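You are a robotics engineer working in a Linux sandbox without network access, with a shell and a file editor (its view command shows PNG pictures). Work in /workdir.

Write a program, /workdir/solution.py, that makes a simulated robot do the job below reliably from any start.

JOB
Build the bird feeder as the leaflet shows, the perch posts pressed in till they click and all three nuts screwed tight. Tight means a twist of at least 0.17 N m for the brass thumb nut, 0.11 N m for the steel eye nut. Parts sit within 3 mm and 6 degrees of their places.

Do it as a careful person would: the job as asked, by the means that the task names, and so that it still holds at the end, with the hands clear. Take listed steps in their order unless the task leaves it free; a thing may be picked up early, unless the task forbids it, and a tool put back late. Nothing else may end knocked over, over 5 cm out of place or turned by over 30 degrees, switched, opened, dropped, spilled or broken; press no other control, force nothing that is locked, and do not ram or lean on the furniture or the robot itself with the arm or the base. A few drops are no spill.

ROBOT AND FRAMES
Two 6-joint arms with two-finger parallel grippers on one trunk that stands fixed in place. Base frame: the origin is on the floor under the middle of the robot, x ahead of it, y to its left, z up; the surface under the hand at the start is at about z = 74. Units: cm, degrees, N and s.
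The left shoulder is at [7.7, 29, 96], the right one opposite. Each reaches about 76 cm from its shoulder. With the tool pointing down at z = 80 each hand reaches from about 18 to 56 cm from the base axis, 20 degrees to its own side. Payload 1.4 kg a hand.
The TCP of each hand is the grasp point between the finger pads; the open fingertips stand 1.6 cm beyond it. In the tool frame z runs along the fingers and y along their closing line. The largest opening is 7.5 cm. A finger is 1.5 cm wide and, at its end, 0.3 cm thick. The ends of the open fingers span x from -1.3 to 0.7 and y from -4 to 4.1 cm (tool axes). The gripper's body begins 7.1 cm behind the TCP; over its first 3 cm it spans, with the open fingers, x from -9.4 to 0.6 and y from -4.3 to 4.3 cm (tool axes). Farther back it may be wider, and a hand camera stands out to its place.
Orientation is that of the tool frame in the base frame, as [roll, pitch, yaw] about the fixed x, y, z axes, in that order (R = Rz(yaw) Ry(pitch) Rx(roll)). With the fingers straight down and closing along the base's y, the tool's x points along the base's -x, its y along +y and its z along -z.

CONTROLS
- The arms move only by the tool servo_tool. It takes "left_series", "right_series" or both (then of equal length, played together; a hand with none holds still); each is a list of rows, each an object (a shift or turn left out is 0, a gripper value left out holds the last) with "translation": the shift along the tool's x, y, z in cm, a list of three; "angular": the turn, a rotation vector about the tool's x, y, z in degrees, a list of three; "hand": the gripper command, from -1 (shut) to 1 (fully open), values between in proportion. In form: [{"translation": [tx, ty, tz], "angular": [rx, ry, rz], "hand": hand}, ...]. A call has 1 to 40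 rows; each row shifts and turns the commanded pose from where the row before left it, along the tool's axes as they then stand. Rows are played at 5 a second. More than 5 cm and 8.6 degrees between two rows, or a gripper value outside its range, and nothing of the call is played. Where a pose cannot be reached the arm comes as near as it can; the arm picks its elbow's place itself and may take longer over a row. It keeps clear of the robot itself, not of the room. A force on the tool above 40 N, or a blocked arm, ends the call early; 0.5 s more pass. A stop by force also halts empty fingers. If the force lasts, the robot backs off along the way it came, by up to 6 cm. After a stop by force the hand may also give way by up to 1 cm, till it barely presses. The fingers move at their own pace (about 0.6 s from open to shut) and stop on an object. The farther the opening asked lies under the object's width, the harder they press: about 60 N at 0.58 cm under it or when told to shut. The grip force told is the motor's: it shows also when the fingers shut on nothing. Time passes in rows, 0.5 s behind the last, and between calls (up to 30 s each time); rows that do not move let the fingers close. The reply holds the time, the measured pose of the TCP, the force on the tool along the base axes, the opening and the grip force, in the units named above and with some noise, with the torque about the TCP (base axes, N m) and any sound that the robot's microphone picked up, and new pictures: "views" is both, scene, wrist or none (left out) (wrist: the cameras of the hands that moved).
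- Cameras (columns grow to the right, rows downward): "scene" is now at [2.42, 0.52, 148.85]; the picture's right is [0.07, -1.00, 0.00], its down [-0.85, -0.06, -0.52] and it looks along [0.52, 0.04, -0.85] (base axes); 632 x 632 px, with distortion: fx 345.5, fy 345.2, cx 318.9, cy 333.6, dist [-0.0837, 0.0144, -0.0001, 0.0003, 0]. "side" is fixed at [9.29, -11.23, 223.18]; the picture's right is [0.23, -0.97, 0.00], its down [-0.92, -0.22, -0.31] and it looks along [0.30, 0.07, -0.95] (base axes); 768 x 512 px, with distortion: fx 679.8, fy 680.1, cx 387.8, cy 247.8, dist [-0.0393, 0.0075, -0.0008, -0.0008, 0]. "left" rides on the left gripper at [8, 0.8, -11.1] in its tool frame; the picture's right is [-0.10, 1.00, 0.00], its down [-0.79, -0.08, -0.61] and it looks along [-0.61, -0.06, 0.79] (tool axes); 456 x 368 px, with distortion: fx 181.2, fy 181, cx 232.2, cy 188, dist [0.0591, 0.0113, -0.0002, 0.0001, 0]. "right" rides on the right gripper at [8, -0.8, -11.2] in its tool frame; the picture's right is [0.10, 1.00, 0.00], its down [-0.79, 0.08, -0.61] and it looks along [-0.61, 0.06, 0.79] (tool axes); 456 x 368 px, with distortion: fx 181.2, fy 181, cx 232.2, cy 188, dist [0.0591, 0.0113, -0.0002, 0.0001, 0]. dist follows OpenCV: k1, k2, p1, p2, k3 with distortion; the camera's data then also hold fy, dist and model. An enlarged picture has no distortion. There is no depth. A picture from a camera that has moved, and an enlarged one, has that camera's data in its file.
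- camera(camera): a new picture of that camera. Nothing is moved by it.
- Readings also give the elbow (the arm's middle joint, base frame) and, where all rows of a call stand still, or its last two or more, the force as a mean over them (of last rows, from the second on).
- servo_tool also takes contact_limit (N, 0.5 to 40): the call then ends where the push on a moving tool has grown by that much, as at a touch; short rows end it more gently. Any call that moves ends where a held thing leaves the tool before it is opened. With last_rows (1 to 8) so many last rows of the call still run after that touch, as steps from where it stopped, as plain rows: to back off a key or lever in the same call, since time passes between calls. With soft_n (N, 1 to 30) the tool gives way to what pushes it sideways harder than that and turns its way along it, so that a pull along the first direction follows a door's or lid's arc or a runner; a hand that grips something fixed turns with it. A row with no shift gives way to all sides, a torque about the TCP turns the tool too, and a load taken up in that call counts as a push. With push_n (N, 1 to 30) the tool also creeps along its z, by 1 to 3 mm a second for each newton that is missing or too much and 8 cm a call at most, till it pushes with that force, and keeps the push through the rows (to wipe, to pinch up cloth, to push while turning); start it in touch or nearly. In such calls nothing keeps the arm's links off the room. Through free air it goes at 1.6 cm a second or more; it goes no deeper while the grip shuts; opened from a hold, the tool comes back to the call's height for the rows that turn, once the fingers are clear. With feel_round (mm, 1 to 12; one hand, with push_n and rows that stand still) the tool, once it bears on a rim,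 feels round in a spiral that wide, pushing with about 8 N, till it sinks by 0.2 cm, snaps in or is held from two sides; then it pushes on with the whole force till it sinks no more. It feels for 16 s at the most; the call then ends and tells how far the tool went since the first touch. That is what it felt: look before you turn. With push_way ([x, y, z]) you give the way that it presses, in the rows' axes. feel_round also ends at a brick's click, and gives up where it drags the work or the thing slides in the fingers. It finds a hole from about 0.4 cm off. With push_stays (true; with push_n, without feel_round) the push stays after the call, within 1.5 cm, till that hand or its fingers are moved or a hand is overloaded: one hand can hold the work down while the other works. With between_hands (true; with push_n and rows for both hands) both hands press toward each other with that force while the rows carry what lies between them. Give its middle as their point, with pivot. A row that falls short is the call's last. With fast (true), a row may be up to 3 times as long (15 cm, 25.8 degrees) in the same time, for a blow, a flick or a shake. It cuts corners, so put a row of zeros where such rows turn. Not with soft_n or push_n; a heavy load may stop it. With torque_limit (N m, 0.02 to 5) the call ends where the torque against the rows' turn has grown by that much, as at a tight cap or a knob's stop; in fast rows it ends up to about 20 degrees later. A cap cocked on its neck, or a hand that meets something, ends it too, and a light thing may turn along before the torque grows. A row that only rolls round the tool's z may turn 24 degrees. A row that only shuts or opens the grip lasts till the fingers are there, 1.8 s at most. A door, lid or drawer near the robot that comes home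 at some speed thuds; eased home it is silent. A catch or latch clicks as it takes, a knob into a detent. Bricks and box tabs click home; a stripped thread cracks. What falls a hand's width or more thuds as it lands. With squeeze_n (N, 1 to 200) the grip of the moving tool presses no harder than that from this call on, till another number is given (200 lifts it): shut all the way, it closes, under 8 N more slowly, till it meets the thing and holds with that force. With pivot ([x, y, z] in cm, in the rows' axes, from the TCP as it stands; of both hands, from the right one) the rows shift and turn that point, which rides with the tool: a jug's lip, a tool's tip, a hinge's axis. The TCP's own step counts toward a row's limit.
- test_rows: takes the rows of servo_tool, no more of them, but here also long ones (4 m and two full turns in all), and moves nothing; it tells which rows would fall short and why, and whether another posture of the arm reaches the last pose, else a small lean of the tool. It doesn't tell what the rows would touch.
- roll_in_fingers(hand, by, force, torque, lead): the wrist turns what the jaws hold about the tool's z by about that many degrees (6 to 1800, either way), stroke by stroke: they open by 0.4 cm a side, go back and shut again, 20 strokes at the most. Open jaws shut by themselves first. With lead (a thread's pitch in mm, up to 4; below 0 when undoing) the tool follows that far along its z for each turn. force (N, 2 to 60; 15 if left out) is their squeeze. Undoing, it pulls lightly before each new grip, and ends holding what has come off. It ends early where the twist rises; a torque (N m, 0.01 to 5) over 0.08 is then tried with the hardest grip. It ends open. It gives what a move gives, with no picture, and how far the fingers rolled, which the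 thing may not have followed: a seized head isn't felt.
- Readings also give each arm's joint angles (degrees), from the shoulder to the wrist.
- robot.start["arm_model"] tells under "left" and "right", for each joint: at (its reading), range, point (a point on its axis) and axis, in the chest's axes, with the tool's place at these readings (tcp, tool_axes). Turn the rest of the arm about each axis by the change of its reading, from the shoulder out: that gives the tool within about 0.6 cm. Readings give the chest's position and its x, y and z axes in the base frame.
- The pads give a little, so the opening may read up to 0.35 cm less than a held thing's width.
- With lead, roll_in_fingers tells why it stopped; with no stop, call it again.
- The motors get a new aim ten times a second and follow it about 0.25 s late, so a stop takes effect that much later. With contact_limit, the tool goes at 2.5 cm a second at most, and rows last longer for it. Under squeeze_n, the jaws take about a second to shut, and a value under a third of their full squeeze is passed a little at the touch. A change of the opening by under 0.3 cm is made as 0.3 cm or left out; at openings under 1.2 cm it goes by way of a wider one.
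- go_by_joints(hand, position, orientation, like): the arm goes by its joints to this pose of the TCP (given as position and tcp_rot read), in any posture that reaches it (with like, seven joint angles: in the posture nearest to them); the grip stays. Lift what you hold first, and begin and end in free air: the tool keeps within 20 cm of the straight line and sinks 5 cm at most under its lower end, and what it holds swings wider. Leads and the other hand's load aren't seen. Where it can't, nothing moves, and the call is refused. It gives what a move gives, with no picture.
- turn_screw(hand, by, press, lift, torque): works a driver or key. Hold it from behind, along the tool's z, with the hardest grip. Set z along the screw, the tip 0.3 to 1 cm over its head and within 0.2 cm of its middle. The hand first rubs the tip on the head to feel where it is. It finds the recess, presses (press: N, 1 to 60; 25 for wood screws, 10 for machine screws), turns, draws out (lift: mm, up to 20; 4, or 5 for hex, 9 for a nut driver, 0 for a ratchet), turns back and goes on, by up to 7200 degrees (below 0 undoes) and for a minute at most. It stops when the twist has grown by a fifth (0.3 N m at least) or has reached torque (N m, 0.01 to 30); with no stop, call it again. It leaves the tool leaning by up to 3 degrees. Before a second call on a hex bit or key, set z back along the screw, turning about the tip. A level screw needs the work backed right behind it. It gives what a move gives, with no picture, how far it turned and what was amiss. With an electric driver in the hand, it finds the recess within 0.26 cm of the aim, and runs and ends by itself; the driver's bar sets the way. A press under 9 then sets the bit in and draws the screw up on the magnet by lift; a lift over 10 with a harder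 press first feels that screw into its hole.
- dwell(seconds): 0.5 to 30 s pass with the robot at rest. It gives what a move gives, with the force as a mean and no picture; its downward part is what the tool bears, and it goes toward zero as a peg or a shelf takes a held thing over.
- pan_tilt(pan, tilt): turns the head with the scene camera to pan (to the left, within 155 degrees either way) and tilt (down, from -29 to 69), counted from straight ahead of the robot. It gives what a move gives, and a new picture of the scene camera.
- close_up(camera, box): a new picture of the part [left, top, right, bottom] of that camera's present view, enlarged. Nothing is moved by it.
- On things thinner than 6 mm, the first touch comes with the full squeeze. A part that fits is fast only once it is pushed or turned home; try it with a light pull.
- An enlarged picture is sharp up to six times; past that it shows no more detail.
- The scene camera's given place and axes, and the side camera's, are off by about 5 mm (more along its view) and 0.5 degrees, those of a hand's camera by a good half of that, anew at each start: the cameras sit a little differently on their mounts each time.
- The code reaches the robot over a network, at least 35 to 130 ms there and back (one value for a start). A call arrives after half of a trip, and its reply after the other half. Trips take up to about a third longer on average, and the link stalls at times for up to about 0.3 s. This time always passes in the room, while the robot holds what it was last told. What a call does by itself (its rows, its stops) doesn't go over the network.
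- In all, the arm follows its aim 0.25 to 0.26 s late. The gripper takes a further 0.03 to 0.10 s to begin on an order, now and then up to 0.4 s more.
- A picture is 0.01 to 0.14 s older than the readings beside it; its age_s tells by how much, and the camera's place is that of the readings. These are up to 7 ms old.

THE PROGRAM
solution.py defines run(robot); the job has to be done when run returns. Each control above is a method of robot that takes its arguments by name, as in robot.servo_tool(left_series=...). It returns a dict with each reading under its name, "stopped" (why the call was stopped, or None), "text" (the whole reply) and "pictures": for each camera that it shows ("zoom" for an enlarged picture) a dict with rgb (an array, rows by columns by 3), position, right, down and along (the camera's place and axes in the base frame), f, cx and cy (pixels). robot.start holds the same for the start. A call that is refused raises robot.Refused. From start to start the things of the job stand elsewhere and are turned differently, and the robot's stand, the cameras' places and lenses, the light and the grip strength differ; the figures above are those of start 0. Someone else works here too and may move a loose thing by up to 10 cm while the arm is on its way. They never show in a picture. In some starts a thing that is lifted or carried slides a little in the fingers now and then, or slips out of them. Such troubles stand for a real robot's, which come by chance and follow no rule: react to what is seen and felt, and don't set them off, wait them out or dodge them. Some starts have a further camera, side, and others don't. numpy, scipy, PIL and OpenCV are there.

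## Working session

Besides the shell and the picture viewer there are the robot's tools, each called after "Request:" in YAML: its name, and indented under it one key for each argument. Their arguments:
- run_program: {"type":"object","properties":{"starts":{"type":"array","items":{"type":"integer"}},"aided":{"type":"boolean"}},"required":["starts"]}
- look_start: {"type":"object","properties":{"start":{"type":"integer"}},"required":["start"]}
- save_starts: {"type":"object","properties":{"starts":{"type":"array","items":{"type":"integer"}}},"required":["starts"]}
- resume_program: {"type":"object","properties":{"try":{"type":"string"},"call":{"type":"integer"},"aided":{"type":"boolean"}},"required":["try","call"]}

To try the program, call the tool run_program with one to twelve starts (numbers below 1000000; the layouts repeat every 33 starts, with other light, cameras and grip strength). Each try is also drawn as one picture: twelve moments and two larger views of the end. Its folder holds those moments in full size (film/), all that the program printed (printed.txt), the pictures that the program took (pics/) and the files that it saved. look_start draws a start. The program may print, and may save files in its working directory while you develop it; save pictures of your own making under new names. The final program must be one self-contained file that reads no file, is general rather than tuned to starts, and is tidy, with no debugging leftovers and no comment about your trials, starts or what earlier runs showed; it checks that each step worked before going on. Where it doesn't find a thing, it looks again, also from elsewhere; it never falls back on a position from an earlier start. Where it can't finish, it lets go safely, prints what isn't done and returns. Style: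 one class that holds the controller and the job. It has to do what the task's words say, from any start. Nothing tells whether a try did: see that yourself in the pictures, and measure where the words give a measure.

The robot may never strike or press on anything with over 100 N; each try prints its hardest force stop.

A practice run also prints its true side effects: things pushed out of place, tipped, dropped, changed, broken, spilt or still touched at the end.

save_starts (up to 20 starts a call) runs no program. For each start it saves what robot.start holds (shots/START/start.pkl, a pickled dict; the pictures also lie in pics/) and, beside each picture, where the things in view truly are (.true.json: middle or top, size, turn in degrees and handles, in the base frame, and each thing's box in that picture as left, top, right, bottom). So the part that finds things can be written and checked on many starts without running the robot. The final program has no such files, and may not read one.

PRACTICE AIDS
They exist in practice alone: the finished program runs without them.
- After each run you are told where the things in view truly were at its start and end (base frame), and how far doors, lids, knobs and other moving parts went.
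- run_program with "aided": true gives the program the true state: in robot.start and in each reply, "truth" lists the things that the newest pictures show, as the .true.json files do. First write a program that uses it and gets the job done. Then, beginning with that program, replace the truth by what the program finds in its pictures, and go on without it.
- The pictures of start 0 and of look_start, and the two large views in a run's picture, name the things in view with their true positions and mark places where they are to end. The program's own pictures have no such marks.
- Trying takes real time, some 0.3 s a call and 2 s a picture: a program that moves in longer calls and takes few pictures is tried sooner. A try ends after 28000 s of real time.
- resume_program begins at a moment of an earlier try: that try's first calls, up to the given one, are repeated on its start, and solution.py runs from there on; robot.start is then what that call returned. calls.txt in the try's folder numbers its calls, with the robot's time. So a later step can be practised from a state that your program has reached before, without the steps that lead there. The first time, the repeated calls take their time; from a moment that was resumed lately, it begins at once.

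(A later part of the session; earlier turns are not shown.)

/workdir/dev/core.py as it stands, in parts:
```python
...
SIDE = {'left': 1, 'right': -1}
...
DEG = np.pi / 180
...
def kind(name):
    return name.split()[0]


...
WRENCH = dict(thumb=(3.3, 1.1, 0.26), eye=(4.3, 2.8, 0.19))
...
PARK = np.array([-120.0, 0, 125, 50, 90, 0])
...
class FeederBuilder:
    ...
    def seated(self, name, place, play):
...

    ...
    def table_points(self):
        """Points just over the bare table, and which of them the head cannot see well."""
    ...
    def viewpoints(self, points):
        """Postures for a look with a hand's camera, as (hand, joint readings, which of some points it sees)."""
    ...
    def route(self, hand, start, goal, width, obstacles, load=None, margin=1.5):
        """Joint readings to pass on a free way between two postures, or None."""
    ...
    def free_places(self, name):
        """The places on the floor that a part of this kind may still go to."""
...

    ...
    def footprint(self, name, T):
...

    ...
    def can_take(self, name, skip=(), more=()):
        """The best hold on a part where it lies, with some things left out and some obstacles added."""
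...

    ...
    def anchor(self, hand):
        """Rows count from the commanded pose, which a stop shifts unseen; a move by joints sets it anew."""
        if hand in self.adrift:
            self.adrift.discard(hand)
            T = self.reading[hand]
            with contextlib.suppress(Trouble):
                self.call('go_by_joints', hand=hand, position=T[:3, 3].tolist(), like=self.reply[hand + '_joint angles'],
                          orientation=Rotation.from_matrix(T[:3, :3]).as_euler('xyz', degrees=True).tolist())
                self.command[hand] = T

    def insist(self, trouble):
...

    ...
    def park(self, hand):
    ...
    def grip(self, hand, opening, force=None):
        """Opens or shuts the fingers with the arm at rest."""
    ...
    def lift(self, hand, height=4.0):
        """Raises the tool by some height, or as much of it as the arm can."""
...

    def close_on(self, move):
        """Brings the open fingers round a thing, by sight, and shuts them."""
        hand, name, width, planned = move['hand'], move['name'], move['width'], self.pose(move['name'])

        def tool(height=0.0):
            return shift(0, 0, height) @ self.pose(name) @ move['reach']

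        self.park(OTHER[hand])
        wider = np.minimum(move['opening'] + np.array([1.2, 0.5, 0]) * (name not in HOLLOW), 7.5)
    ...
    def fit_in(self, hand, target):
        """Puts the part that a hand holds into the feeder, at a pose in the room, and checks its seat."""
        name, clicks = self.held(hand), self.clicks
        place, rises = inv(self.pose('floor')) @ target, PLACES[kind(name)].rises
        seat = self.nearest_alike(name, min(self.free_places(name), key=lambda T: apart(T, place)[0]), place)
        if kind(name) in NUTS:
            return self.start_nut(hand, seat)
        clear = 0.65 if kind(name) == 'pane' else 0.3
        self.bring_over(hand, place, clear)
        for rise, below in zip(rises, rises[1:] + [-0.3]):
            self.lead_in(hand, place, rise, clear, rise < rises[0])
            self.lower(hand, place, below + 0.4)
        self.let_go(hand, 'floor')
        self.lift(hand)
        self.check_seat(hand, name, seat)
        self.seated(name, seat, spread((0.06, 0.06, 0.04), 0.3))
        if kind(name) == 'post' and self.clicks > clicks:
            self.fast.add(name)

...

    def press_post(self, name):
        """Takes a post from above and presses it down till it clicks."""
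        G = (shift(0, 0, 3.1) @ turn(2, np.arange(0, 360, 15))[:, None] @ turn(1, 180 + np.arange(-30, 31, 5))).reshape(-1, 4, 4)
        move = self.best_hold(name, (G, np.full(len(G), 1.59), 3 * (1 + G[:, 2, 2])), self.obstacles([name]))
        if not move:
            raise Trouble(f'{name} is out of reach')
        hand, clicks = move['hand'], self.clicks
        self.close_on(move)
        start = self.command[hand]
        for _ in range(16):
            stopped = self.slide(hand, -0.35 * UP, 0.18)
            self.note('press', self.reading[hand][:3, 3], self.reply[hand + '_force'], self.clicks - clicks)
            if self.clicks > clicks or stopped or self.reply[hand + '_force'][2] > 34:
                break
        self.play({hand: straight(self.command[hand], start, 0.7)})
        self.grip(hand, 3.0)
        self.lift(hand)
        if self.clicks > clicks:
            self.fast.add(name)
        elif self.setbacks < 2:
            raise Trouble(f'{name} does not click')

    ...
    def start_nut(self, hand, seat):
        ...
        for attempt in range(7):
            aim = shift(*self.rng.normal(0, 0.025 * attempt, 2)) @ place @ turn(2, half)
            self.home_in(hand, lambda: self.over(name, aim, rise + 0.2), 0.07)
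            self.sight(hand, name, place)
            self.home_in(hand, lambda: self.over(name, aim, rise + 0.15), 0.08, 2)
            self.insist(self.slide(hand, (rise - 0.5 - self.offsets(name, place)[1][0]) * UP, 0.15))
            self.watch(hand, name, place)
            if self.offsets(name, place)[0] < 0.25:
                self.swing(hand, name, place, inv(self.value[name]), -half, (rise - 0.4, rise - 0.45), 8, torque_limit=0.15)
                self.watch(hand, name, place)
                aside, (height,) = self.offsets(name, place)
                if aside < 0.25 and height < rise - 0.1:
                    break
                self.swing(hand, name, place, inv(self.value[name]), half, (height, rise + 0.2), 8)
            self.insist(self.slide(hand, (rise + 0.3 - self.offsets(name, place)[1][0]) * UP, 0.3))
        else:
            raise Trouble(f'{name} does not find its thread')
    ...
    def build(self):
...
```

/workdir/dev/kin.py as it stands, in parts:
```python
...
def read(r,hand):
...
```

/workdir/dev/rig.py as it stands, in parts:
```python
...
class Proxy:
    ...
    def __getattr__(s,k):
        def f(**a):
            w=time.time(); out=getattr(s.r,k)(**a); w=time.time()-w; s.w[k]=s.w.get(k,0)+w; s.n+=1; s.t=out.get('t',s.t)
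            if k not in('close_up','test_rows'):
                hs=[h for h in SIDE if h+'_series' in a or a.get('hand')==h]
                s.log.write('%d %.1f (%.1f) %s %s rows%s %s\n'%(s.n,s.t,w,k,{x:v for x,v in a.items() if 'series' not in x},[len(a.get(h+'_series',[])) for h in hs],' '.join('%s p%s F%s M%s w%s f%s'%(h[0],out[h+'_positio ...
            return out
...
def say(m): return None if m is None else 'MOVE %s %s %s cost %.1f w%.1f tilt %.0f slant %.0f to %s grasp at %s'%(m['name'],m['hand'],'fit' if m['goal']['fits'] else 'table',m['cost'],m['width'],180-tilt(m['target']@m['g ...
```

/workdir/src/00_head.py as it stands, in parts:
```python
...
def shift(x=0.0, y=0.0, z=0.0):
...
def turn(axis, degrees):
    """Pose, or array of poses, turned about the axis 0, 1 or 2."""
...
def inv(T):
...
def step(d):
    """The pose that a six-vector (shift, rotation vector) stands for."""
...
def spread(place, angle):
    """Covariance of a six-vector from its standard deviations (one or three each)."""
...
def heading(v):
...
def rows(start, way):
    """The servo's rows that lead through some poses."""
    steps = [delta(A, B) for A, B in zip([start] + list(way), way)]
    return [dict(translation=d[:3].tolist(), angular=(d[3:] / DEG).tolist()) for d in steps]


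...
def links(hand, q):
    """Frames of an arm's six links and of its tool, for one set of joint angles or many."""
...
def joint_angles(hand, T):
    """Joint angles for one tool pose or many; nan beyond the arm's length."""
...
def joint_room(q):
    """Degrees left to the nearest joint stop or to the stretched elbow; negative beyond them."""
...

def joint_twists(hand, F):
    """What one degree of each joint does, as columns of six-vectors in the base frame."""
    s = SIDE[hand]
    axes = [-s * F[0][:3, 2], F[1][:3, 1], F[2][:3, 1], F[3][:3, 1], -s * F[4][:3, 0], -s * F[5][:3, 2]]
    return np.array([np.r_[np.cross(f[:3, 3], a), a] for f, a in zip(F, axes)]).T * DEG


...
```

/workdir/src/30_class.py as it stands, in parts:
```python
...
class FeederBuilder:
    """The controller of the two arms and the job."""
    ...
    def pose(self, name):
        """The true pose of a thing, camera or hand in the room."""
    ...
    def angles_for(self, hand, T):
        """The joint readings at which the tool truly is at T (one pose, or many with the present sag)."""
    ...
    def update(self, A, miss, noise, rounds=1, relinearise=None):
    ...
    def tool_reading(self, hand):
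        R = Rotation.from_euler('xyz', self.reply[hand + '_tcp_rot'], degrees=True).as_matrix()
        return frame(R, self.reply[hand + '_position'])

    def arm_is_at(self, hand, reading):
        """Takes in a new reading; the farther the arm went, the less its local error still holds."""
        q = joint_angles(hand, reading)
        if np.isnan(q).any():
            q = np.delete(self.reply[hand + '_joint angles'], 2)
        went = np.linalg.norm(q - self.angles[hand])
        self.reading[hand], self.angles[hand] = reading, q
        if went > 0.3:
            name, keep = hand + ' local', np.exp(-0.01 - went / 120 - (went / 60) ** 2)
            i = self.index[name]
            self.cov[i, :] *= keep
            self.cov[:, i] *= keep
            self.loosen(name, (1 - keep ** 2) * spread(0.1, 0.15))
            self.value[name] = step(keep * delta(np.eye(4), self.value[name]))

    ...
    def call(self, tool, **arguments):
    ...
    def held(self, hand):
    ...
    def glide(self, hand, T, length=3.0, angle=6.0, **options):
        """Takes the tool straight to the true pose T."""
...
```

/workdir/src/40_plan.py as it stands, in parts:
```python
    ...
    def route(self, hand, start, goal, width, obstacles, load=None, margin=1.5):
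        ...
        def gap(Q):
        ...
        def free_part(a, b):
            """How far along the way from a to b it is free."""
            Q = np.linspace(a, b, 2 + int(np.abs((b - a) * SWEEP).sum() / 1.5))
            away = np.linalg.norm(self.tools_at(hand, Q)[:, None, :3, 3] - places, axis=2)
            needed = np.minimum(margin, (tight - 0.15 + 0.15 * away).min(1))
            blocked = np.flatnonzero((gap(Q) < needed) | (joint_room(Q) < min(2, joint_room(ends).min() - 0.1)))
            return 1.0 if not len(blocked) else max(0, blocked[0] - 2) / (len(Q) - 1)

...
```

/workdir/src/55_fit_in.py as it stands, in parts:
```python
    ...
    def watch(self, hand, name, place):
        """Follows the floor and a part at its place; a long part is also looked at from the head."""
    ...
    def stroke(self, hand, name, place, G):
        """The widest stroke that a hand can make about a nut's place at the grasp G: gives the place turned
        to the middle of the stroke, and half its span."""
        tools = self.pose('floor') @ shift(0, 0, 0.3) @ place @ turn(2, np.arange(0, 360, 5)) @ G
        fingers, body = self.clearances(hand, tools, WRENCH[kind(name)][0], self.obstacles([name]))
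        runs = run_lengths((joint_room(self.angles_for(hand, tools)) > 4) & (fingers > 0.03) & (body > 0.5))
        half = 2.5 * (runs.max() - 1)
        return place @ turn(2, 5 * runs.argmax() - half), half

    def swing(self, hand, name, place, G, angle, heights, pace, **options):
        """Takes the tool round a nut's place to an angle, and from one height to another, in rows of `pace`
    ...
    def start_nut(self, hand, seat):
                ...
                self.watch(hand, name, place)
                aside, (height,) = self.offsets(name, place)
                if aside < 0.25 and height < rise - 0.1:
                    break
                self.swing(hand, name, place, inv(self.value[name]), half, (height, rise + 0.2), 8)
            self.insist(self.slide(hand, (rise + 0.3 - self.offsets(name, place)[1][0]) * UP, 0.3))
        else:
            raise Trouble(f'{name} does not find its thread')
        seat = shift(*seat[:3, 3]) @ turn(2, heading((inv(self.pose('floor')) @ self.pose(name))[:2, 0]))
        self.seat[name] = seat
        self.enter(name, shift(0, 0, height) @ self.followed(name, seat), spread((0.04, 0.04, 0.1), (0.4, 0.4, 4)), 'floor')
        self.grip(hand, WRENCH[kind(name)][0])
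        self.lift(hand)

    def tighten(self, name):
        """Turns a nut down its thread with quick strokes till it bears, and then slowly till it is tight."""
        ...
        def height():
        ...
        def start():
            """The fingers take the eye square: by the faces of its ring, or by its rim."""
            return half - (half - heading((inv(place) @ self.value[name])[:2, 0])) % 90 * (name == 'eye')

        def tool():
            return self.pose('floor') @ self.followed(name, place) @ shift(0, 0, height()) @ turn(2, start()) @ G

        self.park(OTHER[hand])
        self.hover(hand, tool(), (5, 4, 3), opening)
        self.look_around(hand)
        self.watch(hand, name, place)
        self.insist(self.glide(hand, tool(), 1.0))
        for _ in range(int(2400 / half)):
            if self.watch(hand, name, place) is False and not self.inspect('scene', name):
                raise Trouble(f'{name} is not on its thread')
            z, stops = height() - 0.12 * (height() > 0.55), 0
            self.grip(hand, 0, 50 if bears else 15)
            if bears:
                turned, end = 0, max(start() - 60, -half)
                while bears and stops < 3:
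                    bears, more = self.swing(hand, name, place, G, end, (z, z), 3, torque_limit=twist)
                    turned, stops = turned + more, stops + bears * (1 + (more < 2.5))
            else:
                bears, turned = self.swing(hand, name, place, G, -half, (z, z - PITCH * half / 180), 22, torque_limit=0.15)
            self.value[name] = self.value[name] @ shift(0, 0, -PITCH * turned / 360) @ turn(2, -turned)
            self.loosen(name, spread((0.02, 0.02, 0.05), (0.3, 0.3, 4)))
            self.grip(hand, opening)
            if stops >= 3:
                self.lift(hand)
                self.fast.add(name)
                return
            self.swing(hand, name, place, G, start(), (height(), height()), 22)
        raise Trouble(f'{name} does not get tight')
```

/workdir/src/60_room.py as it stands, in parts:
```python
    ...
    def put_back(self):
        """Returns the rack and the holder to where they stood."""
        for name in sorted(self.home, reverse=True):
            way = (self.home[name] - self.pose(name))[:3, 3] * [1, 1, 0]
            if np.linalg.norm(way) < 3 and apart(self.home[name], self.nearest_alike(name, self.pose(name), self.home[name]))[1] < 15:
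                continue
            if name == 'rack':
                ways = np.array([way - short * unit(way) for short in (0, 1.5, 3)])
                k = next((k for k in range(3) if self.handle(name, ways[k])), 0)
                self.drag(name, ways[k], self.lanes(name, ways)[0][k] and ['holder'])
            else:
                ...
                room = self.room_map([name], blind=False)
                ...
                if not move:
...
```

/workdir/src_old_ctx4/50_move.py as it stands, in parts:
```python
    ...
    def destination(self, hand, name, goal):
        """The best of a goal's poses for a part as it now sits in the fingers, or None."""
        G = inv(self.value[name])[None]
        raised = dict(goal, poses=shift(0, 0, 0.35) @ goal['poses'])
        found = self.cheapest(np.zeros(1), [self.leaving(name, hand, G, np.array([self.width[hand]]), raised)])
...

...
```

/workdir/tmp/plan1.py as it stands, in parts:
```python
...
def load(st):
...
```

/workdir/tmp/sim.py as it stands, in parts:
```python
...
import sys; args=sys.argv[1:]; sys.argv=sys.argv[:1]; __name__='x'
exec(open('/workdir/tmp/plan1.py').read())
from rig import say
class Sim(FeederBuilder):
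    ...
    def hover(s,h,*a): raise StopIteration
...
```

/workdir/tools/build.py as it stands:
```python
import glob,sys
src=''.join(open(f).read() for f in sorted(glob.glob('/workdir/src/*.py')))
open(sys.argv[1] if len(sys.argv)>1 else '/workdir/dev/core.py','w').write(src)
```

```bash
cd /workdir; cat > tmp/dry.py <<'E'
"""kinematic dry run: no pictures"""
import sys; args=sys.argv[1:]; sys.argv=sys.argv[:1]; __name__='x'
exec(open('/workdir/tmp/plan1.py').read())
from rig import say
import traceback
class KR:
    class Refused(Exception): pass
    def __init__(s,b): s.b=b; s.T={h:links(h,PARK)[-1] for h in SIDE}; s.w={h:7.5 for h in SIDE}; s.t=0; s.n=0; s.turned=0; s.pz=0
    def rep(s,stopped=None,text=''):
        r=dict(stopped=stopped,text=text,t=s.t)
        for h in SIDE:
            r.update({h+'_position':s.T[h][:3,3].tolist(),h+'_tcp_rot':Rotation.from_matrix(s.T[h][:3,:3]).as_euler('xyz',degrees=True),h+'_width':s.w[h],h+'_force':[0,0,0],h+'_ft_torque':[0,0,0],h+'_finger_force':0,h+'_joint angles':[0]*7})
        return r
    def go_by_joints(s,**a): return s.rep()
    def servo_tool(s,**a):
        s.n+=1; text=''; st=None; caller=[f.name for f in traceback.extract_stack()]
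        for h in SIDE:
            R=a.get(h+'_series',[]); s.t+=0.2*len(R)+0.6*bool(R)
            for r in R:
                k=3 if a.get('fast') else 1
                if np.linalg.norm(r['translation'])>5*k or np.linalg.norm(r['angular'])>8.6*k or not np.isfinite(r['translation']+r['angular']).all(): raise s.Refused('row %s in %s'%(r,caller[-6:]))
                if 'torque_limit' in a and 'tighten' in caller:
                    s.turned+=abs(r['angular'][2])
                    if s.turned>2000: st='the torque grew'; break
                s.T[h]=s.T[h]@step(np.r_[r['translation'],np.array(r['angular'])*DEG])
                if joint_room(joint_angles(h,s.T[h]))<-6: print('   BEYOND',caller[-6:],joint_angles(h,s.T[h]))
                if 'hand' in r: s.w[h]=3.75*(r['hand']+1) if r['hand']>-1 else s.b.ew
        if 'press_post' in caller and 'close_on' not in caller: text='heard: snap'
        if 'start_nut' in caller: s.turned=0
        return s.rep(st,text)
class Sim(FeederBuilder):
    def out(s,*w): print('  %4.0fs sim %4.0f'%(time.time()-s.t0,s.robot.t),*w,flush=True)
    def note(s,*w):
        if w[0]=='setback': s.out('SETBACK',w[1],[(f.name) for f in traceback.extract_tb(w[1].__traceback__)[1:]] if isinstance(w[1],Trouble) else traceback.format_exc())
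        if w[0]=='move' and V: s.out(str(say(w[1])).split(' to ')[0])
        if w[0] in('drag','stroke'): s.out(*w)
    def inspect(s,c,n,*a,**k): s.pics+=1; return True
    def sight(s,*a): s.pics+=1; return True
    def look_around(s,h): s.pics+=1
    def take_stock(s):
        for h in SIDE: s.park(h)
    def hunt(s,names):
        n=names[0]; t=time.time(); P,bl=s.table_points(); v=s.viewpoints(P); s.out('hunt',n,len(P),bl.sum(),len(v),max(x[2][bl].sum() for x in v),'%.1fs'%(time.time()-t)); s.things.append(n); s.seated(n,s.free_places(n)[0],spread(.1,1)); s.fast.add(n); raise StopIteration
    def install(s,sort):
        try: FeederBuilder.install(s,sort)
        except StopIteration: pass
    def close_on(s,m): s.ew=m['width']-0.05; FeederBuilder.close_on(s,m)
V=args[0]=='v'
for st in map(int,args[V:]):
    b=load(st); b.__class__=Sim; b.t0=time.time(); b.seat={n:b.value[n] for n in b.things if kind(n)=='rod'}; b.robot=KR(b); b.pics=0
    b.call('go_by_joints'); b.command=dict(b.reading)
    b.table=cv2.convexHull(np.vstack([b.footprint(n,b.pose(n)) for n in b.things]+[np.float32([[[max(b.pose('leaflet')[0,3]-46,20),y]] for y in(-36,36)])]))
    print('START',st,np.round(b.pose('floor')[:2,3]))
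    b.begin=lambda:None; b.learn_hands=lambda:None
    b.build(); b.out('calls',b.robot.n,'pics',b.pics)
E
(timeout 560 python3 tmp/dry.py 0 2 4 8 9 > tmp/s0.txt 2>&1 &  timeout 560 python3 tmp/dry.py 6 5 1 3 7 > tmp/s6.txt 2>&1; wait); cat tmp/s0.txt tmp/s6.txt | cut -c1-220 | head -120
```

```text
START 0 [53. 11.]
   BEYOND ['travel', 'go', 'play', 'call', 'ask', 'servo_tool'] [-179.36  -20.96   72.    237.89   90.07  134.45]
   BEYOND ['travel', 'go', 'play', 'call', 'ask', 'servo_tool'] [179.02 -16.25  71.79 238.9   90.09 134.34]
   BEYOND ['travel', 'go', 'play', 'call', 'ask', 'servo_tool'] [177.4  -11.52  71.6  239.86  90.11 134.22]
   BEYOND ['travel', 'go', 'play', 'call', 'ask', 'servo_tool'] [177.21 -15.12  68.7  240.39  91.97 132.68]
   BEYOND ['travel', 'go', 'play', 'call', 'ask', 'servo_tool'] [177.93 -19.2   67.24 240.18  92.89 131.98]
    40s sim   89 drag floor [-13.  -1.   0.] ('pan 1', 'left', np.float64(3.6164627123256716))
   110s sim  256 drag rack [-1.5 -3.   0. ] ('pane 2', 'right', np.float64(0.6720693032877423))
   BEYOND ['travel', 'go', 'play', 'call', 'ask', 'servo_tool'] [175.45  -6.75  44.73 233.59  86.6  117.81]
   BEYOND ['travel', 'go', 'play', 'call', 'ask', 'servo_tool'] [-178.89   -2.58   43.17  236.6    86.24  114.77]
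   BEYOND ['travel', 'go', 'play', 'call', 'ask', 'servo_tool'] [-173.23    1.25   42.34  239.23   85.87  111.72]
   BEYOND ['travel', 'go', 'play', 'call', 'ask', 'servo_tool'] [-173.64   -2.16   38.86  243.21   86.45  114.75]
   257s sim  674 stroke left 0 117.5
   258s sim  787 stroke left -10 112.5
   258s sim  793 SETBACK the left arm cannot reach a pose ['fasten', 'tighten', 'hover', 'travel']
   258s sim  793 stroke left -10 112.5
   258s sim  793 SETBACK the left arm cannot reach a pose ['fasten', 'tighten', 'hover', 'travel']
   258s sim  793 stroke left -10 112.5
   258s sim  793 SETBACK the left arm cannot reach a pose ['fasten', 'tighten', 'hover', 'travel']
   258s sim  793 stroke left -10 112.5
   258s sim  793 SETBACK the left arm cannot reach a pose ['fasten', 'tighten', 'hover', 'travel']
   258s sim  793 stroke left -10 112.5
   258s sim  793 SETBACK the left arm cannot reach a pose ['fasten', 'tighten', 'hover', 'travel']
   258s sim  793 stroke left -10 112.5
   258s sim  793 SETBACK the left arm cannot reach a pose ['fasten', 'tighten', 'hover', 'travel']
   258s sim  793 stroke left -10 112.5
   258s sim  793 SETBACK the left arm cannot reach a pose ['fasten', 'tighten', 'hover', 'travel']
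   258s sim  793 stroke left -10 112.5
   258s sim  793 SETBACK the left arm cannot reach a pose ['fasten', 'tighten', 'hover', 'travel']
Stopped: the left arm cannot reach a pose
   259s sim  793 drag rack [1.52 3.   0.  ] ('rack', 'right', np.float64(2.6138869097372486))
Not done: 1 x eye not fitted; thumb 1 not fastened
   267s sim  816 calls 424 pics 445
START 2 [42. 15.]
    20s sim   53 drag floor [-2. -5.  0.] ('pan 1', 'left', np.float64(3.3409792744101274))
    89s sim  255 drag rack [-1.5 -3.   0. ] ('pane 2', 'right', np.float64(0.7088172449291006))
   189s sim  575 hunt bar 1375 159 498 33 1.1s
   190s sim  601 stroke left 0 117.5
   204s sim  710 SETBACK the left arm cannot reach a pose ['install', 'install', 'carry_out', 'fit_in', 'start_nut', 'bring_over', 'hover', 'travel']
   204s sim  718 SETBACK the left arm cannot reach a pose ['install', 'install', 'fit_in', 'start_nut', 'bring_over', 'hover', 'travel']
   204s sim  737 SETBACK the left arm cannot reach a pose ['install', 'install', 'carry_out', 'fit_in', 'start_nut', 'bring_over', 'hover', 'travel']
   205s sim  745 SETBACK the left arm cannot reach a pose ['install', 'install', 'fit_in', 'start_nut', 'bring_over', 'hover', 'travel']
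   205s sim  764 SETBACK the left arm cannot reach a pose ['install', 'install', 'carry_out', 'fit_in', 'start_nut', 'bring_over', 'hover', 'travel']
   206s sim  772 SETBACK the left arm cannot reach a pose ['install', 'install', 'fit_in', 'start_nut', 'bring_over', 'hover', 'travel']
   207s sim  791 SETBACK the left arm cannot reach a pose ['install', 'install', 'carry_out', 'fit_in', 'start_nut', 'bring_over', 'hover', 'travel']
   207s sim  799 SETBACK the left arm cannot reach a pose ['install', 'install', 'fit_in', 'start_nut', 'bring_over', 'hover', 'travel']
Stopped: the left arm cannot reach a pose
   208s sim  820 drag rack [1.5 3.  0. ] ('rack', 'right', np.float64(1.883467809033307))
Not done: 1 x thumb not fitted; 1 x eye not fitted
   216s sim  841 calls 434 pics 442
START 4 [49.  6.]
    33s sim   69 drag floor [-8. -3.  0.] ('pan 2', 'right', np.float64(3.8824682756516906))
    74s sim  207 drag rack [-1.5  0.   0. ] ('pane 2', 'right', np.float64(0.2358385030695296))
START 6 [53.  3.]
    38s sim  112 drag floor [-12.  -1.   0.] ('pan 2', 'left', np.float64(3.693956765549071))
   161s sim  529 drag rack [-10.  -3.   0.] ('rack', 'right', np.float64(5.108913277540612))
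   192s sim  678 stroke right -10 112.5
   213s sim  821 stroke left 0 115.0
   213s sim  906 stroke right -10 112.5
   225s sim  978 SETBACK the left arm cannot reach a pose ['install', 'install', 'carry_out', 'fit_in', 'start_nut', 'bring_over', 'hover', 'travel']
   226s sim  984 SETBACK the left arm cannot reach a pose ['install', 'install', 'fit_in', 'start_nut', 'bring_over', 'hover', 'travel']
   226s sim 1000 SETBACK the left arm cannot reach a pose ['install', 'install', 'carry_out', 'fit_in', 'start_nut', 'bring_over', 'hover', 'travel']
   226s sim 1005 SETBACK the left arm cannot reach a pose ['install', 'install', 'fit_in', 'start_nut', 'bring_over', 'hover', 'travel']
   226s sim 1021 SETBACK the left arm cannot reach a pose ['install', 'install', 'carry_out', 'fit_in', 'start_nut', 'bring_over', 'hover', 'travel']
   227s sim 1026 SETBACK the left arm cannot reach a pose ['install', 'install', 'fit_in', 'start_nut', 'bring_over', 'hover', 'travel']
   227s sim 1042 SETBACK the left arm cannot reach a pose ['install', 'install', 'carry_out', 'fit_in', 'start_nut', 'bring_over', 'hover', 'travel']
   227s sim 1047 SETBACK the left arm cannot reach a pose ['install', 'install', 'fit_in', 'start_nut', 'bring_over', 'hover', 'travel']
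Stopped: the left arm cannot reach a pose
   228s sim 1061 drag rack [10.01  3.    0.  ] ('rack', 'right', np.float64(4.388771832714291))
Not done: 1 x eye not fitted
   240s sim 1100 calls 550 pics 526
START 5 [47.  6.]
    35s sim   68 drag floor [-6. -3.  0.] ('pan 2', 'left', np.float64(3.98142433348499))
   210s sim  684 stroke right -10 112.5
   222s sim  830 stroke left 0 115.0
   223s sim  915 stroke right -10 112.5
   224s sim  940 SETBACK eye is out of reach ['install', 'install', 'make_way']
   225s sim  949 SETBACK eye is out of reach ['install', 'install', 'make_way']
   226s sim  949 SETBACK eye is out of reach ['install', 'install', 'make_way']
   226s sim  949 SETBACK eye is out of reach ['install', 'install', 'make_way']
   227s sim  949 SETBACK eye is out of reach ['install', 'install', 'make_way']
   228s sim  949 SETBACK eye is out of reach ['install', 'install', 'make_way']
   229s sim  949 SETBACK eye is out of reach ['install', 'install', 'make_way']
   230s sim  949 SETBACK eye is out of reach ['install', 'install', 'make_way']
Stopped: eye is out of reach
Not done: 1 x eye not fitted
   230s sim  949 calls 457 pics 453
START 1 [38.  1.]
     1s sim    0 hunt wedge 1158 212 487 36 0.9s
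```

```bash
cd /workdir; python3 - <<'E'
def sub(f,a,b,n=1):
    s=open(f).read(); assert s.count(a)==n,(f,a,s.count(a)); open(f,'w').write(s.replace(a,b))
f='src/55_fit_in.py'
sub(f,"""        half = 2.5 * (runs.max() - 1)
""","""        runs *= joint_room(self.angles_for(hand, shift(0, 0, 3.3) @ tools)) > 2    # it comes and leaves at the start
        half = 2.5 * (runs.max() - 1)
""")
sub(f,"""        seat = shift(*seat[:3, 3]) @ turn(2, heading(""","""        G = inv(self.value[name])
        seat = shift(*seat[:3, 3]) @ turn(2, heading(""")
sub(f,"""        self.grip(hand, WRENCH[kind(name)][0])
        self.lift(hand)
""","""        self.grip(hand, WRENCH[kind(name)][0])
        self.swing(hand, name, place, G, half, (height, height + 0.5), 22)
        self.lift(hand)
""")
sub(f,"""        self.hover(hand, tool(), (5, 4, 3), opening)
        self.look_around(hand)
        self.watch(hand, name, place)
        self.insist(self.glide(hand, tool(), 1.0))
""","""        self.hover(hand, tool(), (5, 4, 3), opening)
        self.look_around(hand)
        self.watch(hand, name, place)
        self.insist(self.glide(hand, tool(), 1.0))
        self.swing(hand, name, place, G, start(), (height(), height()), 22)
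""")
sub(f,"shift(0, 0, height()) @ turn(2, start()) @ G","shift(0, 0, height()) @ turn(2, half) @ G")
sub(f,"""            if stops >= 3:
                self.lift(hand)
                self.fast.add(name)
                return
            self.swing(hand, name, place, G, start(), (height(), height()), 22)
""","""            self.swing(hand, name, place, G, half if stops >= 3 else start(), (height(), height()), 22)
            if stops >= 3:
                self.fast.add(name)
                return self.lift(hand)
""")
sub('src/60_room.py',"if np.linalg.norm(way) < 3 and","if np.linalg.norm(way) < 3.7 and")
sub('src/40_plan.py',"""            blocked = np.flatnonzero((gap(Q) < needed) | (joint_room(Q) < min(2, joint_room(ends).min() - 0.1)))
""","""            cramped = (joint_room(Q) < min(2, joint_room(ends).min() - 0.1)) | (wrist_reach(Q) < min(12, wrist_reach(ends).min() - 0.1))
            blocked = np.flatnonzero(cramped | (gap(Q) < needed))
""")
sub('src/00_head.py','''def joint_twists(''','''def wrist_reach(q):
    """How far the wrist lies out from the shoulder's upright axis."""
    upper, fore, hand = (np.cumsum(q[..., 1:4], -1) * DEG).T
    return 2 + 26.4 * np.sin(upper) + 24.5 * np.sin(fore) - 6 * np.cos(fore) + 7.4 * np.sin(hand)


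def joint_twists(''')
E
python3 tools/build.py; cat >> tmp/sim.py <<'E'
    else: continue
    n='eye'; print(b.pose(n)); print({m:np.round(b.pose(m)[:2,3]) for m in b.things if b.parent[m] is None}); print(b.can_take(n,b.things))
E
python3 tmp/sim.py 5 2>&1 | tail -22 | cut -c1-250; grep -c . tmp/s0.txt
```

```text
     7s   first stroke half 102.5
     7s thumb 1 stroke right -10 102.5
     8s MOVE thumb 2 left table cost 4.1 w2.5 tilt 40 slant 0 [61.  3.] [35. 31.]
     8s MOVE thumb 2 left fit cost 1.9 w2.5 tilt 1 slant 0 [35. 31.] 
     8s   first stroke half 115.0
     8s thumb 2 stroke left 0 115.0
     8s thumb 1 stroke right -10 102.5
     9s SETBACK eye is out of reach 
    10s SETBACK eye is out of reach 
    10s SETBACK eye is out of reach 
    11s SETBACK eye is out of reach 
    12s SETBACK eye is out of reach 
    13s SETBACK eye is out of reach 
    14s SETBACK eye is out of reach 
    14s SETBACK eye is out of reach 
FAILED eye is out of reach
[[ -0.92  -0.07  -0.39  77.33]
 [ -0.4    0.17   0.9  -16.42]
 [  0.     0.98  -0.19  75.18]
 [  0.     0.     0.     1.  ]]
{'floor': array([41.,  3.]), 'leaflet': array([73., 12.]), 'rack': array([ 57., -28.]), 'holder': array([ 47., -24.]), 'eye': array([ 77., -16.])}
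None
53
```

```bash
cd /workdir; df -h /workdir | tail -1; du -sh runs; python3 - <<'E'
s=open('tmp/dry.py').read()
s=s.replace("    def close_on(s,m):","""    def route(s,h,a,g,w,o,l,m):
        t=time.time(); r=FeederBuilder.route(s,h,a,g,w,o,l,m); t=time.time()-t
        if t>1.5: s.out('route %.1fs'%t,m,r is not None,h,np.round(a),np.round(g),s.held(h),[f.name for f in traceback.extract_stack()][-6:-2])
        return r
    def close_on(s,m):""")
open('tmp/dry.py','w').write(s)
E
(timeout 200 python3 tmp/dry.py 0 > tmp/s0.txt 2>&1 &  timeout 200 python3 tmp/dry.py 6 > tmp/s6.txt 2>&1; wait); cat tmp/s0.txt tmp/s6.txt | cut -c1-220 | head -70
```

```text
/dev/vda        252G  3.4G   78G   5% /
1.7G	runs
START 0 [53. 11.]
     2s sim   11 route 2.0s 2.8 False left [ 33.  33. 103.  44.  90. -43.] [ 27.  63.  45.  68.  92. -66.] wedge ['fit_in', 'bring_over', 'hover', 'travel']
     4s sim   11 route 2.0s 2.2 False left [ 33.  33. 103.  44.  90. -43.] [ 27.  63.  45.  68.  92. -66.] wedge ['fit_in', 'bring_over', 'hover', 'travel']
     7s sim   23 route 1.6s 2.8 False left [ 27.  63.  45.  67.  92. -66.] [ 49.  36.  91.  43.  88. -17.] None ['close_on', 'close_on', 'hover', 'travel']
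     9s sim   23 route 1.6s 2.2 False left [ 27.  63.  45.  67.  92. -66.] [ 49.  36.  91.  43.  88. -17.] None ['close_on', 'close_on', 'hover', 'travel']
    12s sim   34 route 1.9s 2.8 False left [ 49.  38.  93.  39.  88. -17.] [ 25.  49.  68.  59.  81. -67.] pan 1 ['fit_in', 'bring_over', 'hover', 'travel']
    13s sim   34 route 1.9s 2.2 False left [ 49.  38.  93.  39.  88. -17.] [ 25.  49.  68.  59.  81. -67.] pan 1 ['fit_in', 'bring_over', 'hover', 'travel']
    16s sim   44 route 1.6s 2.8 False left [ 25.  50.  69.  58.  81. -67.] [ 59.  52.  62.  55. 109.  64.] None ['close_on', 'close_on', 'hover', 'travel']
    17s sim   44 route 1.6s 2.2 False left [ 25.  50.  69.  58.  81. -67.] [ 59.  52.  62.  55. 109.  64.] None ['close_on', 'close_on', 'hover', 'travel']
    19s sim   44 route 1.6s 1.6 False left [ 25.  50.  69.  58.  81. -67.] [ 59.  52.  62.  55. 109.  64.] None ['close_on', 'close_on', 'hover', 'travel']
    21s sim   44 route 1.7s 1.2 False left [ 25.  50.  69.  58.  81. -67.] [ 59.  52.  62.  55. 109.  64.] None ['close_on', 'close_on', 'hover', 'travel']
    23s sim   56 route 1.9s 2.8 False left [ 59.  54.  65.  52. 109.  64.] [15. 61. 47. 52. 94. 12.] pan 2 ['fit_in', 'bring_over', 'hover', 'travel']
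    25s sim   56 route 2.0s 2.2 False left [ 59.  54.  65.  52. 109.  64.] [15. 61. 47. 52. 94. 12.] pan 2 ['fit_in', 'bring_over', 'hover', 'travel']
    27s sim   56 route 2.0s 1.6 False left [ 59.  54.  65.  52. 109.  64.] [15. 61. 47. 52. 94. 12.] pan 2 ['fit_in', 'bring_over', 'hover', 'travel']
    29s sim   56 route 2.1s 1.2 False left [ 59.  54.  65.  52. 109.  64.] [15. 61. 47. 52. 94. 12.] pan 2 ['fit_in', 'bring_over', 'hover', 'travel']
    31s sim   65 route 1.7s 2.8 False left [15. 61. 48. 51. 94. 12.] [ -9.  12. 130.  34. 105.  72.] None ['close_on', 'close_on', 'hover', 'travel']
    33s sim   65 route 1.6s 2.2 False left [15. 61. 48. 51. 94. 12.] [ -9.  12. 130.  34. 105.  72.] None ['close_on', 'close_on', 'hover', 'travel']
    36s sim   73 route 2.7s 2.8 False left [ -9.  15. 132.  29. 105.  72.] [57. 67. 41. 57. 89. -3.] bar ['carry_out', 'put_down', 'hover', 'travel']
    38s sim   73 route 2.6s 2.2 False left [ -9.  15. 132.  29. 105.  72.] [57. 67. 41. 57. 89. -3.] bar ['carry_out', 'put_down', 'hover', 'travel']
    41s sim   73 route 2.3s 1.6 False left [ -9.  15. 132.  29. 105.  72.] [57. 67. 41. 57. 89. -3.] bar ['carry_out', 'put_down', 'hover', 'travel']
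    42s sim   84 drag floor [-13.  -1.   0.] ('pan 1', 'left', np.float64(3.6164627110545093))
    44s sim   84 route 1.5s 2.8 False left [57. 67. 41. 56. 89. -3.] [ 31.  52.  63.  68.  94. -61.] None ['close_on', 'close_on', 'hover', 'travel']
    45s sim   84 route 1.5s 2.2 False left [57. 67. 41. 56. 89. -3.] [ 31.  52.  63.  68.  94. -61.] None ['close_on', 'close_on', 'hover', 'travel']
    47s sim   84 route 1.6s 1.6 False left [57. 67. 41. 56. 89. -3.] [ 31.  52.  63.  68.  94. -61.] None ['close_on', 'close_on', 'hover', 'travel']
    50s sim  104 route 1.8s 2.8 False left [ 43.  33. 102.  49.  94. -49.] [  53.   67.   36.   76.   95. -100.] None ['close_on', 'close_on', 'hover', 'travel']
    52s sim  104 route 1.7s 2.2 False left [ 43.  33. 102.  49.  94. -49.] [  53.   67.   36.   76.   95. -100.] None ['close_on', 'close_on', 'hover', 'travel']
    53s sim  104 route 1.6s 1.6 False left [ 43.  33. 102.  49.  94. -49.] [  53.   67.   36.   76.   95. -100.] None ['close_on', 'close_on', 'hover', 'travel']
    56s sim  114 route 1.9s 2.8 False left [  53.   67.   40.   72.   95. -100.] [ 57.  33. 100.  47.  95. -95.] post 1 ['fit_in', 'bring_over', 'hover', 'travel']
    58s sim  114 route 1.8s 2.2 False left [  53.   67.   40.   72.   95. -100.] [ 57.  33. 100.  47.  95. -95.] post 1 ['fit_in', 'bring_over', 'hover', 'travel']
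    59s sim  114 route 1.9s 1.6 False left [  53.   67.   40.   72.   95. -100.] [ 57.  33. 100.  47.  95. -95.] post 1 ['fit_in', 'bring_over', 'hover', 'travel']
    64s sim  131 route 1.6s 2.8 False left [ 55.  33.  99.  48.  90. -97.] [ 29.  74.  34.  28. 120.  38.] None ['close_on', 'close_on', 'hover', 'travel']
    65s sim  131 route 1.6s 2.2 False left [ 55.  33.  99.  48.  90. -97.] [ 29.  74.  34.  28. 120.  38.] None ['close_on', 'close_on', 'hover', 'travel']
    68s sim  153 route 1.7s 2.8 False left [-15.  50.  82.  55.  40. -98.] [  1.  23. 133. -26.  99.   7.] None ['close_on', 'close_on', 'hover', 'travel']
    70s sim  153 route 1.7s 2.2 False left [-15.  50.  82.  55.  40. -98.] [  1.  23. 133. -26.  99.   7.] None ['close_on', 'close_on', 'hover', 'travel']
    74s sim  183 route 1.6s 2.8 False left [11. 55. 60. 65. 90. 24.] [-120.    0.  125.   50.   90.    0.] None ['pick', 'close_on', 'close_on', 'park']
    76s sim  183 route 1.6s 2.2 False left [11. 55. 60. 65. 90. 24.] [-120.    0.  125.   50.   90.    0.] None ['pick', 'close_on', 'close_on', 'park']
    78s sim  189 route 1.6s 2.8 False right [-120.   -0.  125.   50.   90.   -0.] [-16.  69.  39.  39.  65. -33.] None ['close_on', 'close_on', 'hover', 'travel']
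    80s sim  189 route 1.8s 2.2 False right [-120.   -0.  125.   50.   90.   -0.] [-16.  69.  39.  39.  65. -33.] None ['close_on', 'close_on', 'hover', 'travel']
    83s sim  204 route 2.1s 2.8 False right [-16.  70.  41.  36.  65. -33.] [ 32.   7. 147.  19. 130.  80.] post 2 ['carry_out', 'put_down', 'hover', 'travel']
    85s sim  204 route 2.0s 2.2 False right [-16.  70.  41.  36.  65. -33.] [ 32.   7. 147.  19. 130.  80.] post 2 ['carry_out', 'put_down', 'hover', 'travel']
    87s sim  216 route 1.9s 2.8 False left [-120.    0.  125.   50.   90.   -0.] [ 70.  48.  86.  -4. 105.  13.] None ['close_on', 'close_on', 'hover', 'travel']
    89s sim  216 route 2.0s 2.2 False left [-120.    0.  125.   50.   90.   -0.] [ 70.  48.  86.  -4. 105.  13.] None ['close_on', 'close_on', 'hover', 'travel']
    92s sim  216 route 2.1s 1.6 False left [-120.    0.  125.   50.   90.   -0.] [ 70.  48.  86.  -4. 105.  13.] None ['close_on', 'close_on', 'hover', 'travel']
    94s sim  216 route 2.1s 1.2 False left [-120.    0.  125.   50.   90.   -0.] [ 70.  48.  86.  -4. 105.  13.] None ['close_on', 'close_on', 'hover', 'travel']
    96s sim  229 route 2.3s 2.8 False left [ 70.  51.  87.  -7. 105.  13.] [-13.  18. 143.  19.  50.  90.] post 2 ['fit_in', 'bring_over', 'hover', 'travel']
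    99s sim  229 route 2.4s 2.2 False left [ 70.  51.  87.  -7. 105.  13.] [-13.  18. 143.  19.  50.  90.] post 2 ['fit_in', 'bring_over', 'hover', 'travel']
   101s sim  229 route 2.6s 1.6 False left [ 70.  51.  87.  -7. 105.  13.] [-13.  18. 143.  19.  50.  90.] post 2 ['fit_in', 'bring_over', 'hover', 'travel']
   104s sim  251 drag rack [-1.5 -3.   0. ] ('pane 2', 'right', np.float64(0.6720693033829955))
   106s sim  254 route 1.6s 2.8 False right [-120.    0.  125.   50.   90.    0.] [ 11.  55.  46.  77.  80. -81.] None ['close_on', 'close_on', 'hover', 'travel']
   107s sim  254 route 1.6s 2.2 False right [-120.    0.  125.   50.   90.    0.] [ 11.  55.  46.  77.  80. -81.] None ['close_on', 'close_on', 'hover', 'travel']
   111s sim  277 route 2.0s 2.8 False right [  7.  71.  35.  42.  84. -25.] [ 28.  14. 134.  27.  59. -81.] post 3 ['carry_out', 'put_down', 'hover', 'travel']
   113s sim  277 route 2.1s 2.2 False right [  7.  71.  35.  42.  84. -25.] [ 28.  14. 134.  27.  59. -81.] post 3 ['carry_out', 'put_down', 'hover', 'travel']
   116s sim  304 route 2.2s 2.8 False left [ 60.  32. 125. -27.  82.  -6.] [ 52.  70.  45.  69. 130. -84.] post 3 ['fit_in', 'bring_over', 'hover', 'travel']
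   118s sim  304 route 2.0s 2.2 False left [ 60.  32. 125. -27.  82.  -6.] [ 52.  70.  45.  69. 130. -84.] post 3 ['fit_in', 'bring_over', 'hover', 'travel']
   121s sim  304 route 2.2s 1.6 False left [ 60.  32. 125. -27.  82.  -6.] [ 52.  70.  45.  69. 130. -84.] post 3 ['fit_in', 'bring_over', 'hover', 'travel']
   123s sim  313 route 1.7s 2.8 False left [ 52.  71.  46.  68. 130. -84.] [ 31.  63.  40.  77.  90. 103.] None ['close_on', 'close_on', 'hover', 'travel']
   124s sim  313 route 1.8s 2.2 False left [ 52.  71.  46.  68. 130. -84.] [ 31.  63.  40.  77.  90. 103.] None ['close_on', 'close_on', 'hover', 'travel']
   126s sim  313 route 1.7s 1.6 False left [ 52.  71.  46.  68. 130. -84.] [ 31.  63.  40.  77.  90. 103.] None ['close_on', 'close_on', 'hover', 'travel']
   128s sim  313 route 1.8s 1.2 False left [ 52.  71.  46.  68. 130. -84.] [ 31.  63.  40.  77.  90. 103.] None ['close_on', 'close_on', 'hover', 'travel']
   130s sim  327 route 1.6s 2.8 False left [ 31.  63.  44.  73.  90. 103.] [ -8.  23. 116.  41.  90. -98.] None ['close_on', 'close_on', 'hover', 'travel']
   131s sim  327 route 1.6s 2.2 False left [ 31.  63.  44.  73.  90. 103.] [ -8.  23. 116.  41.  90. -98.] None ['close_on', 'close_on', 'hover', 'travel']
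   134s sim  340 route 2.1s 2.8 False left [ -8.  26. 117.  37.  90. -98.] [ 30.  56.  52.  73.  90. -62.] rail 1 ['fit_in', 'bring_over', 'hover', 'travel']
   136s sim  340 route 2.1s 2.2 False left [ -8.  26. 117.  37.  90. -98.] [ 30.  56.  52.  73.  90. -62.] rail 1 ['fit_in', 'bring_over', 'hover', 'travel']
   138s sim  349 route 1.5s 2.8 False left [ 30.  57.  53.  70.  90. -62.] [-10.  32. 102.  46.  90. -99.] None ['close_on', 'close_on', 'hover', 'travel']
   142s sim  380 route 2.0s 2.8 False right [-23.  29. 110.  41.  85.  98.] [35. 58. 54. 72. 87. 37.] cup 1 ['fit_in', 'bring_over', 'hover', 'travel']
   144s sim  380 route 2.1s 2.2 False right [-23.  29. 110.  41.  85.  98.] [35. 58. 54. 72. 87. 37.] cup 1 ['fit_in', 'bring_over', 'hover', 'travel']
   146s sim  391 route 1.7s 2.8 False right [35. 59. 54. 71. 87. 37.] [  4.  20. 121.   8. 109.  30.] None ['close_on', 'close_on', 'hover', 'travel']
   148s sim  391 route 1.9s 2.2 False right [35. 59. 54. 71. 87. 37.] [  4.  20. 121.   8. 109.  30.] None ['close_on', 'close_on', 'hover', 'travel']
   151s sim  400 route 2.4s 2.8 False right [  4.  23. 123.   4. 109.  30.] [56. 71. 32. 41. 88. -1.] cup 2 ['fit_in', 'bring_over', 'hover', 'travel']
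   153s sim  400 route 2.4s 2.2 False right [  4.  23. 123.   4. 109.  30.] [56. 71. 32. 41. 88. -1.] cup 2 ['fit_in', 'bring_over', 'hover', 'travel']
```

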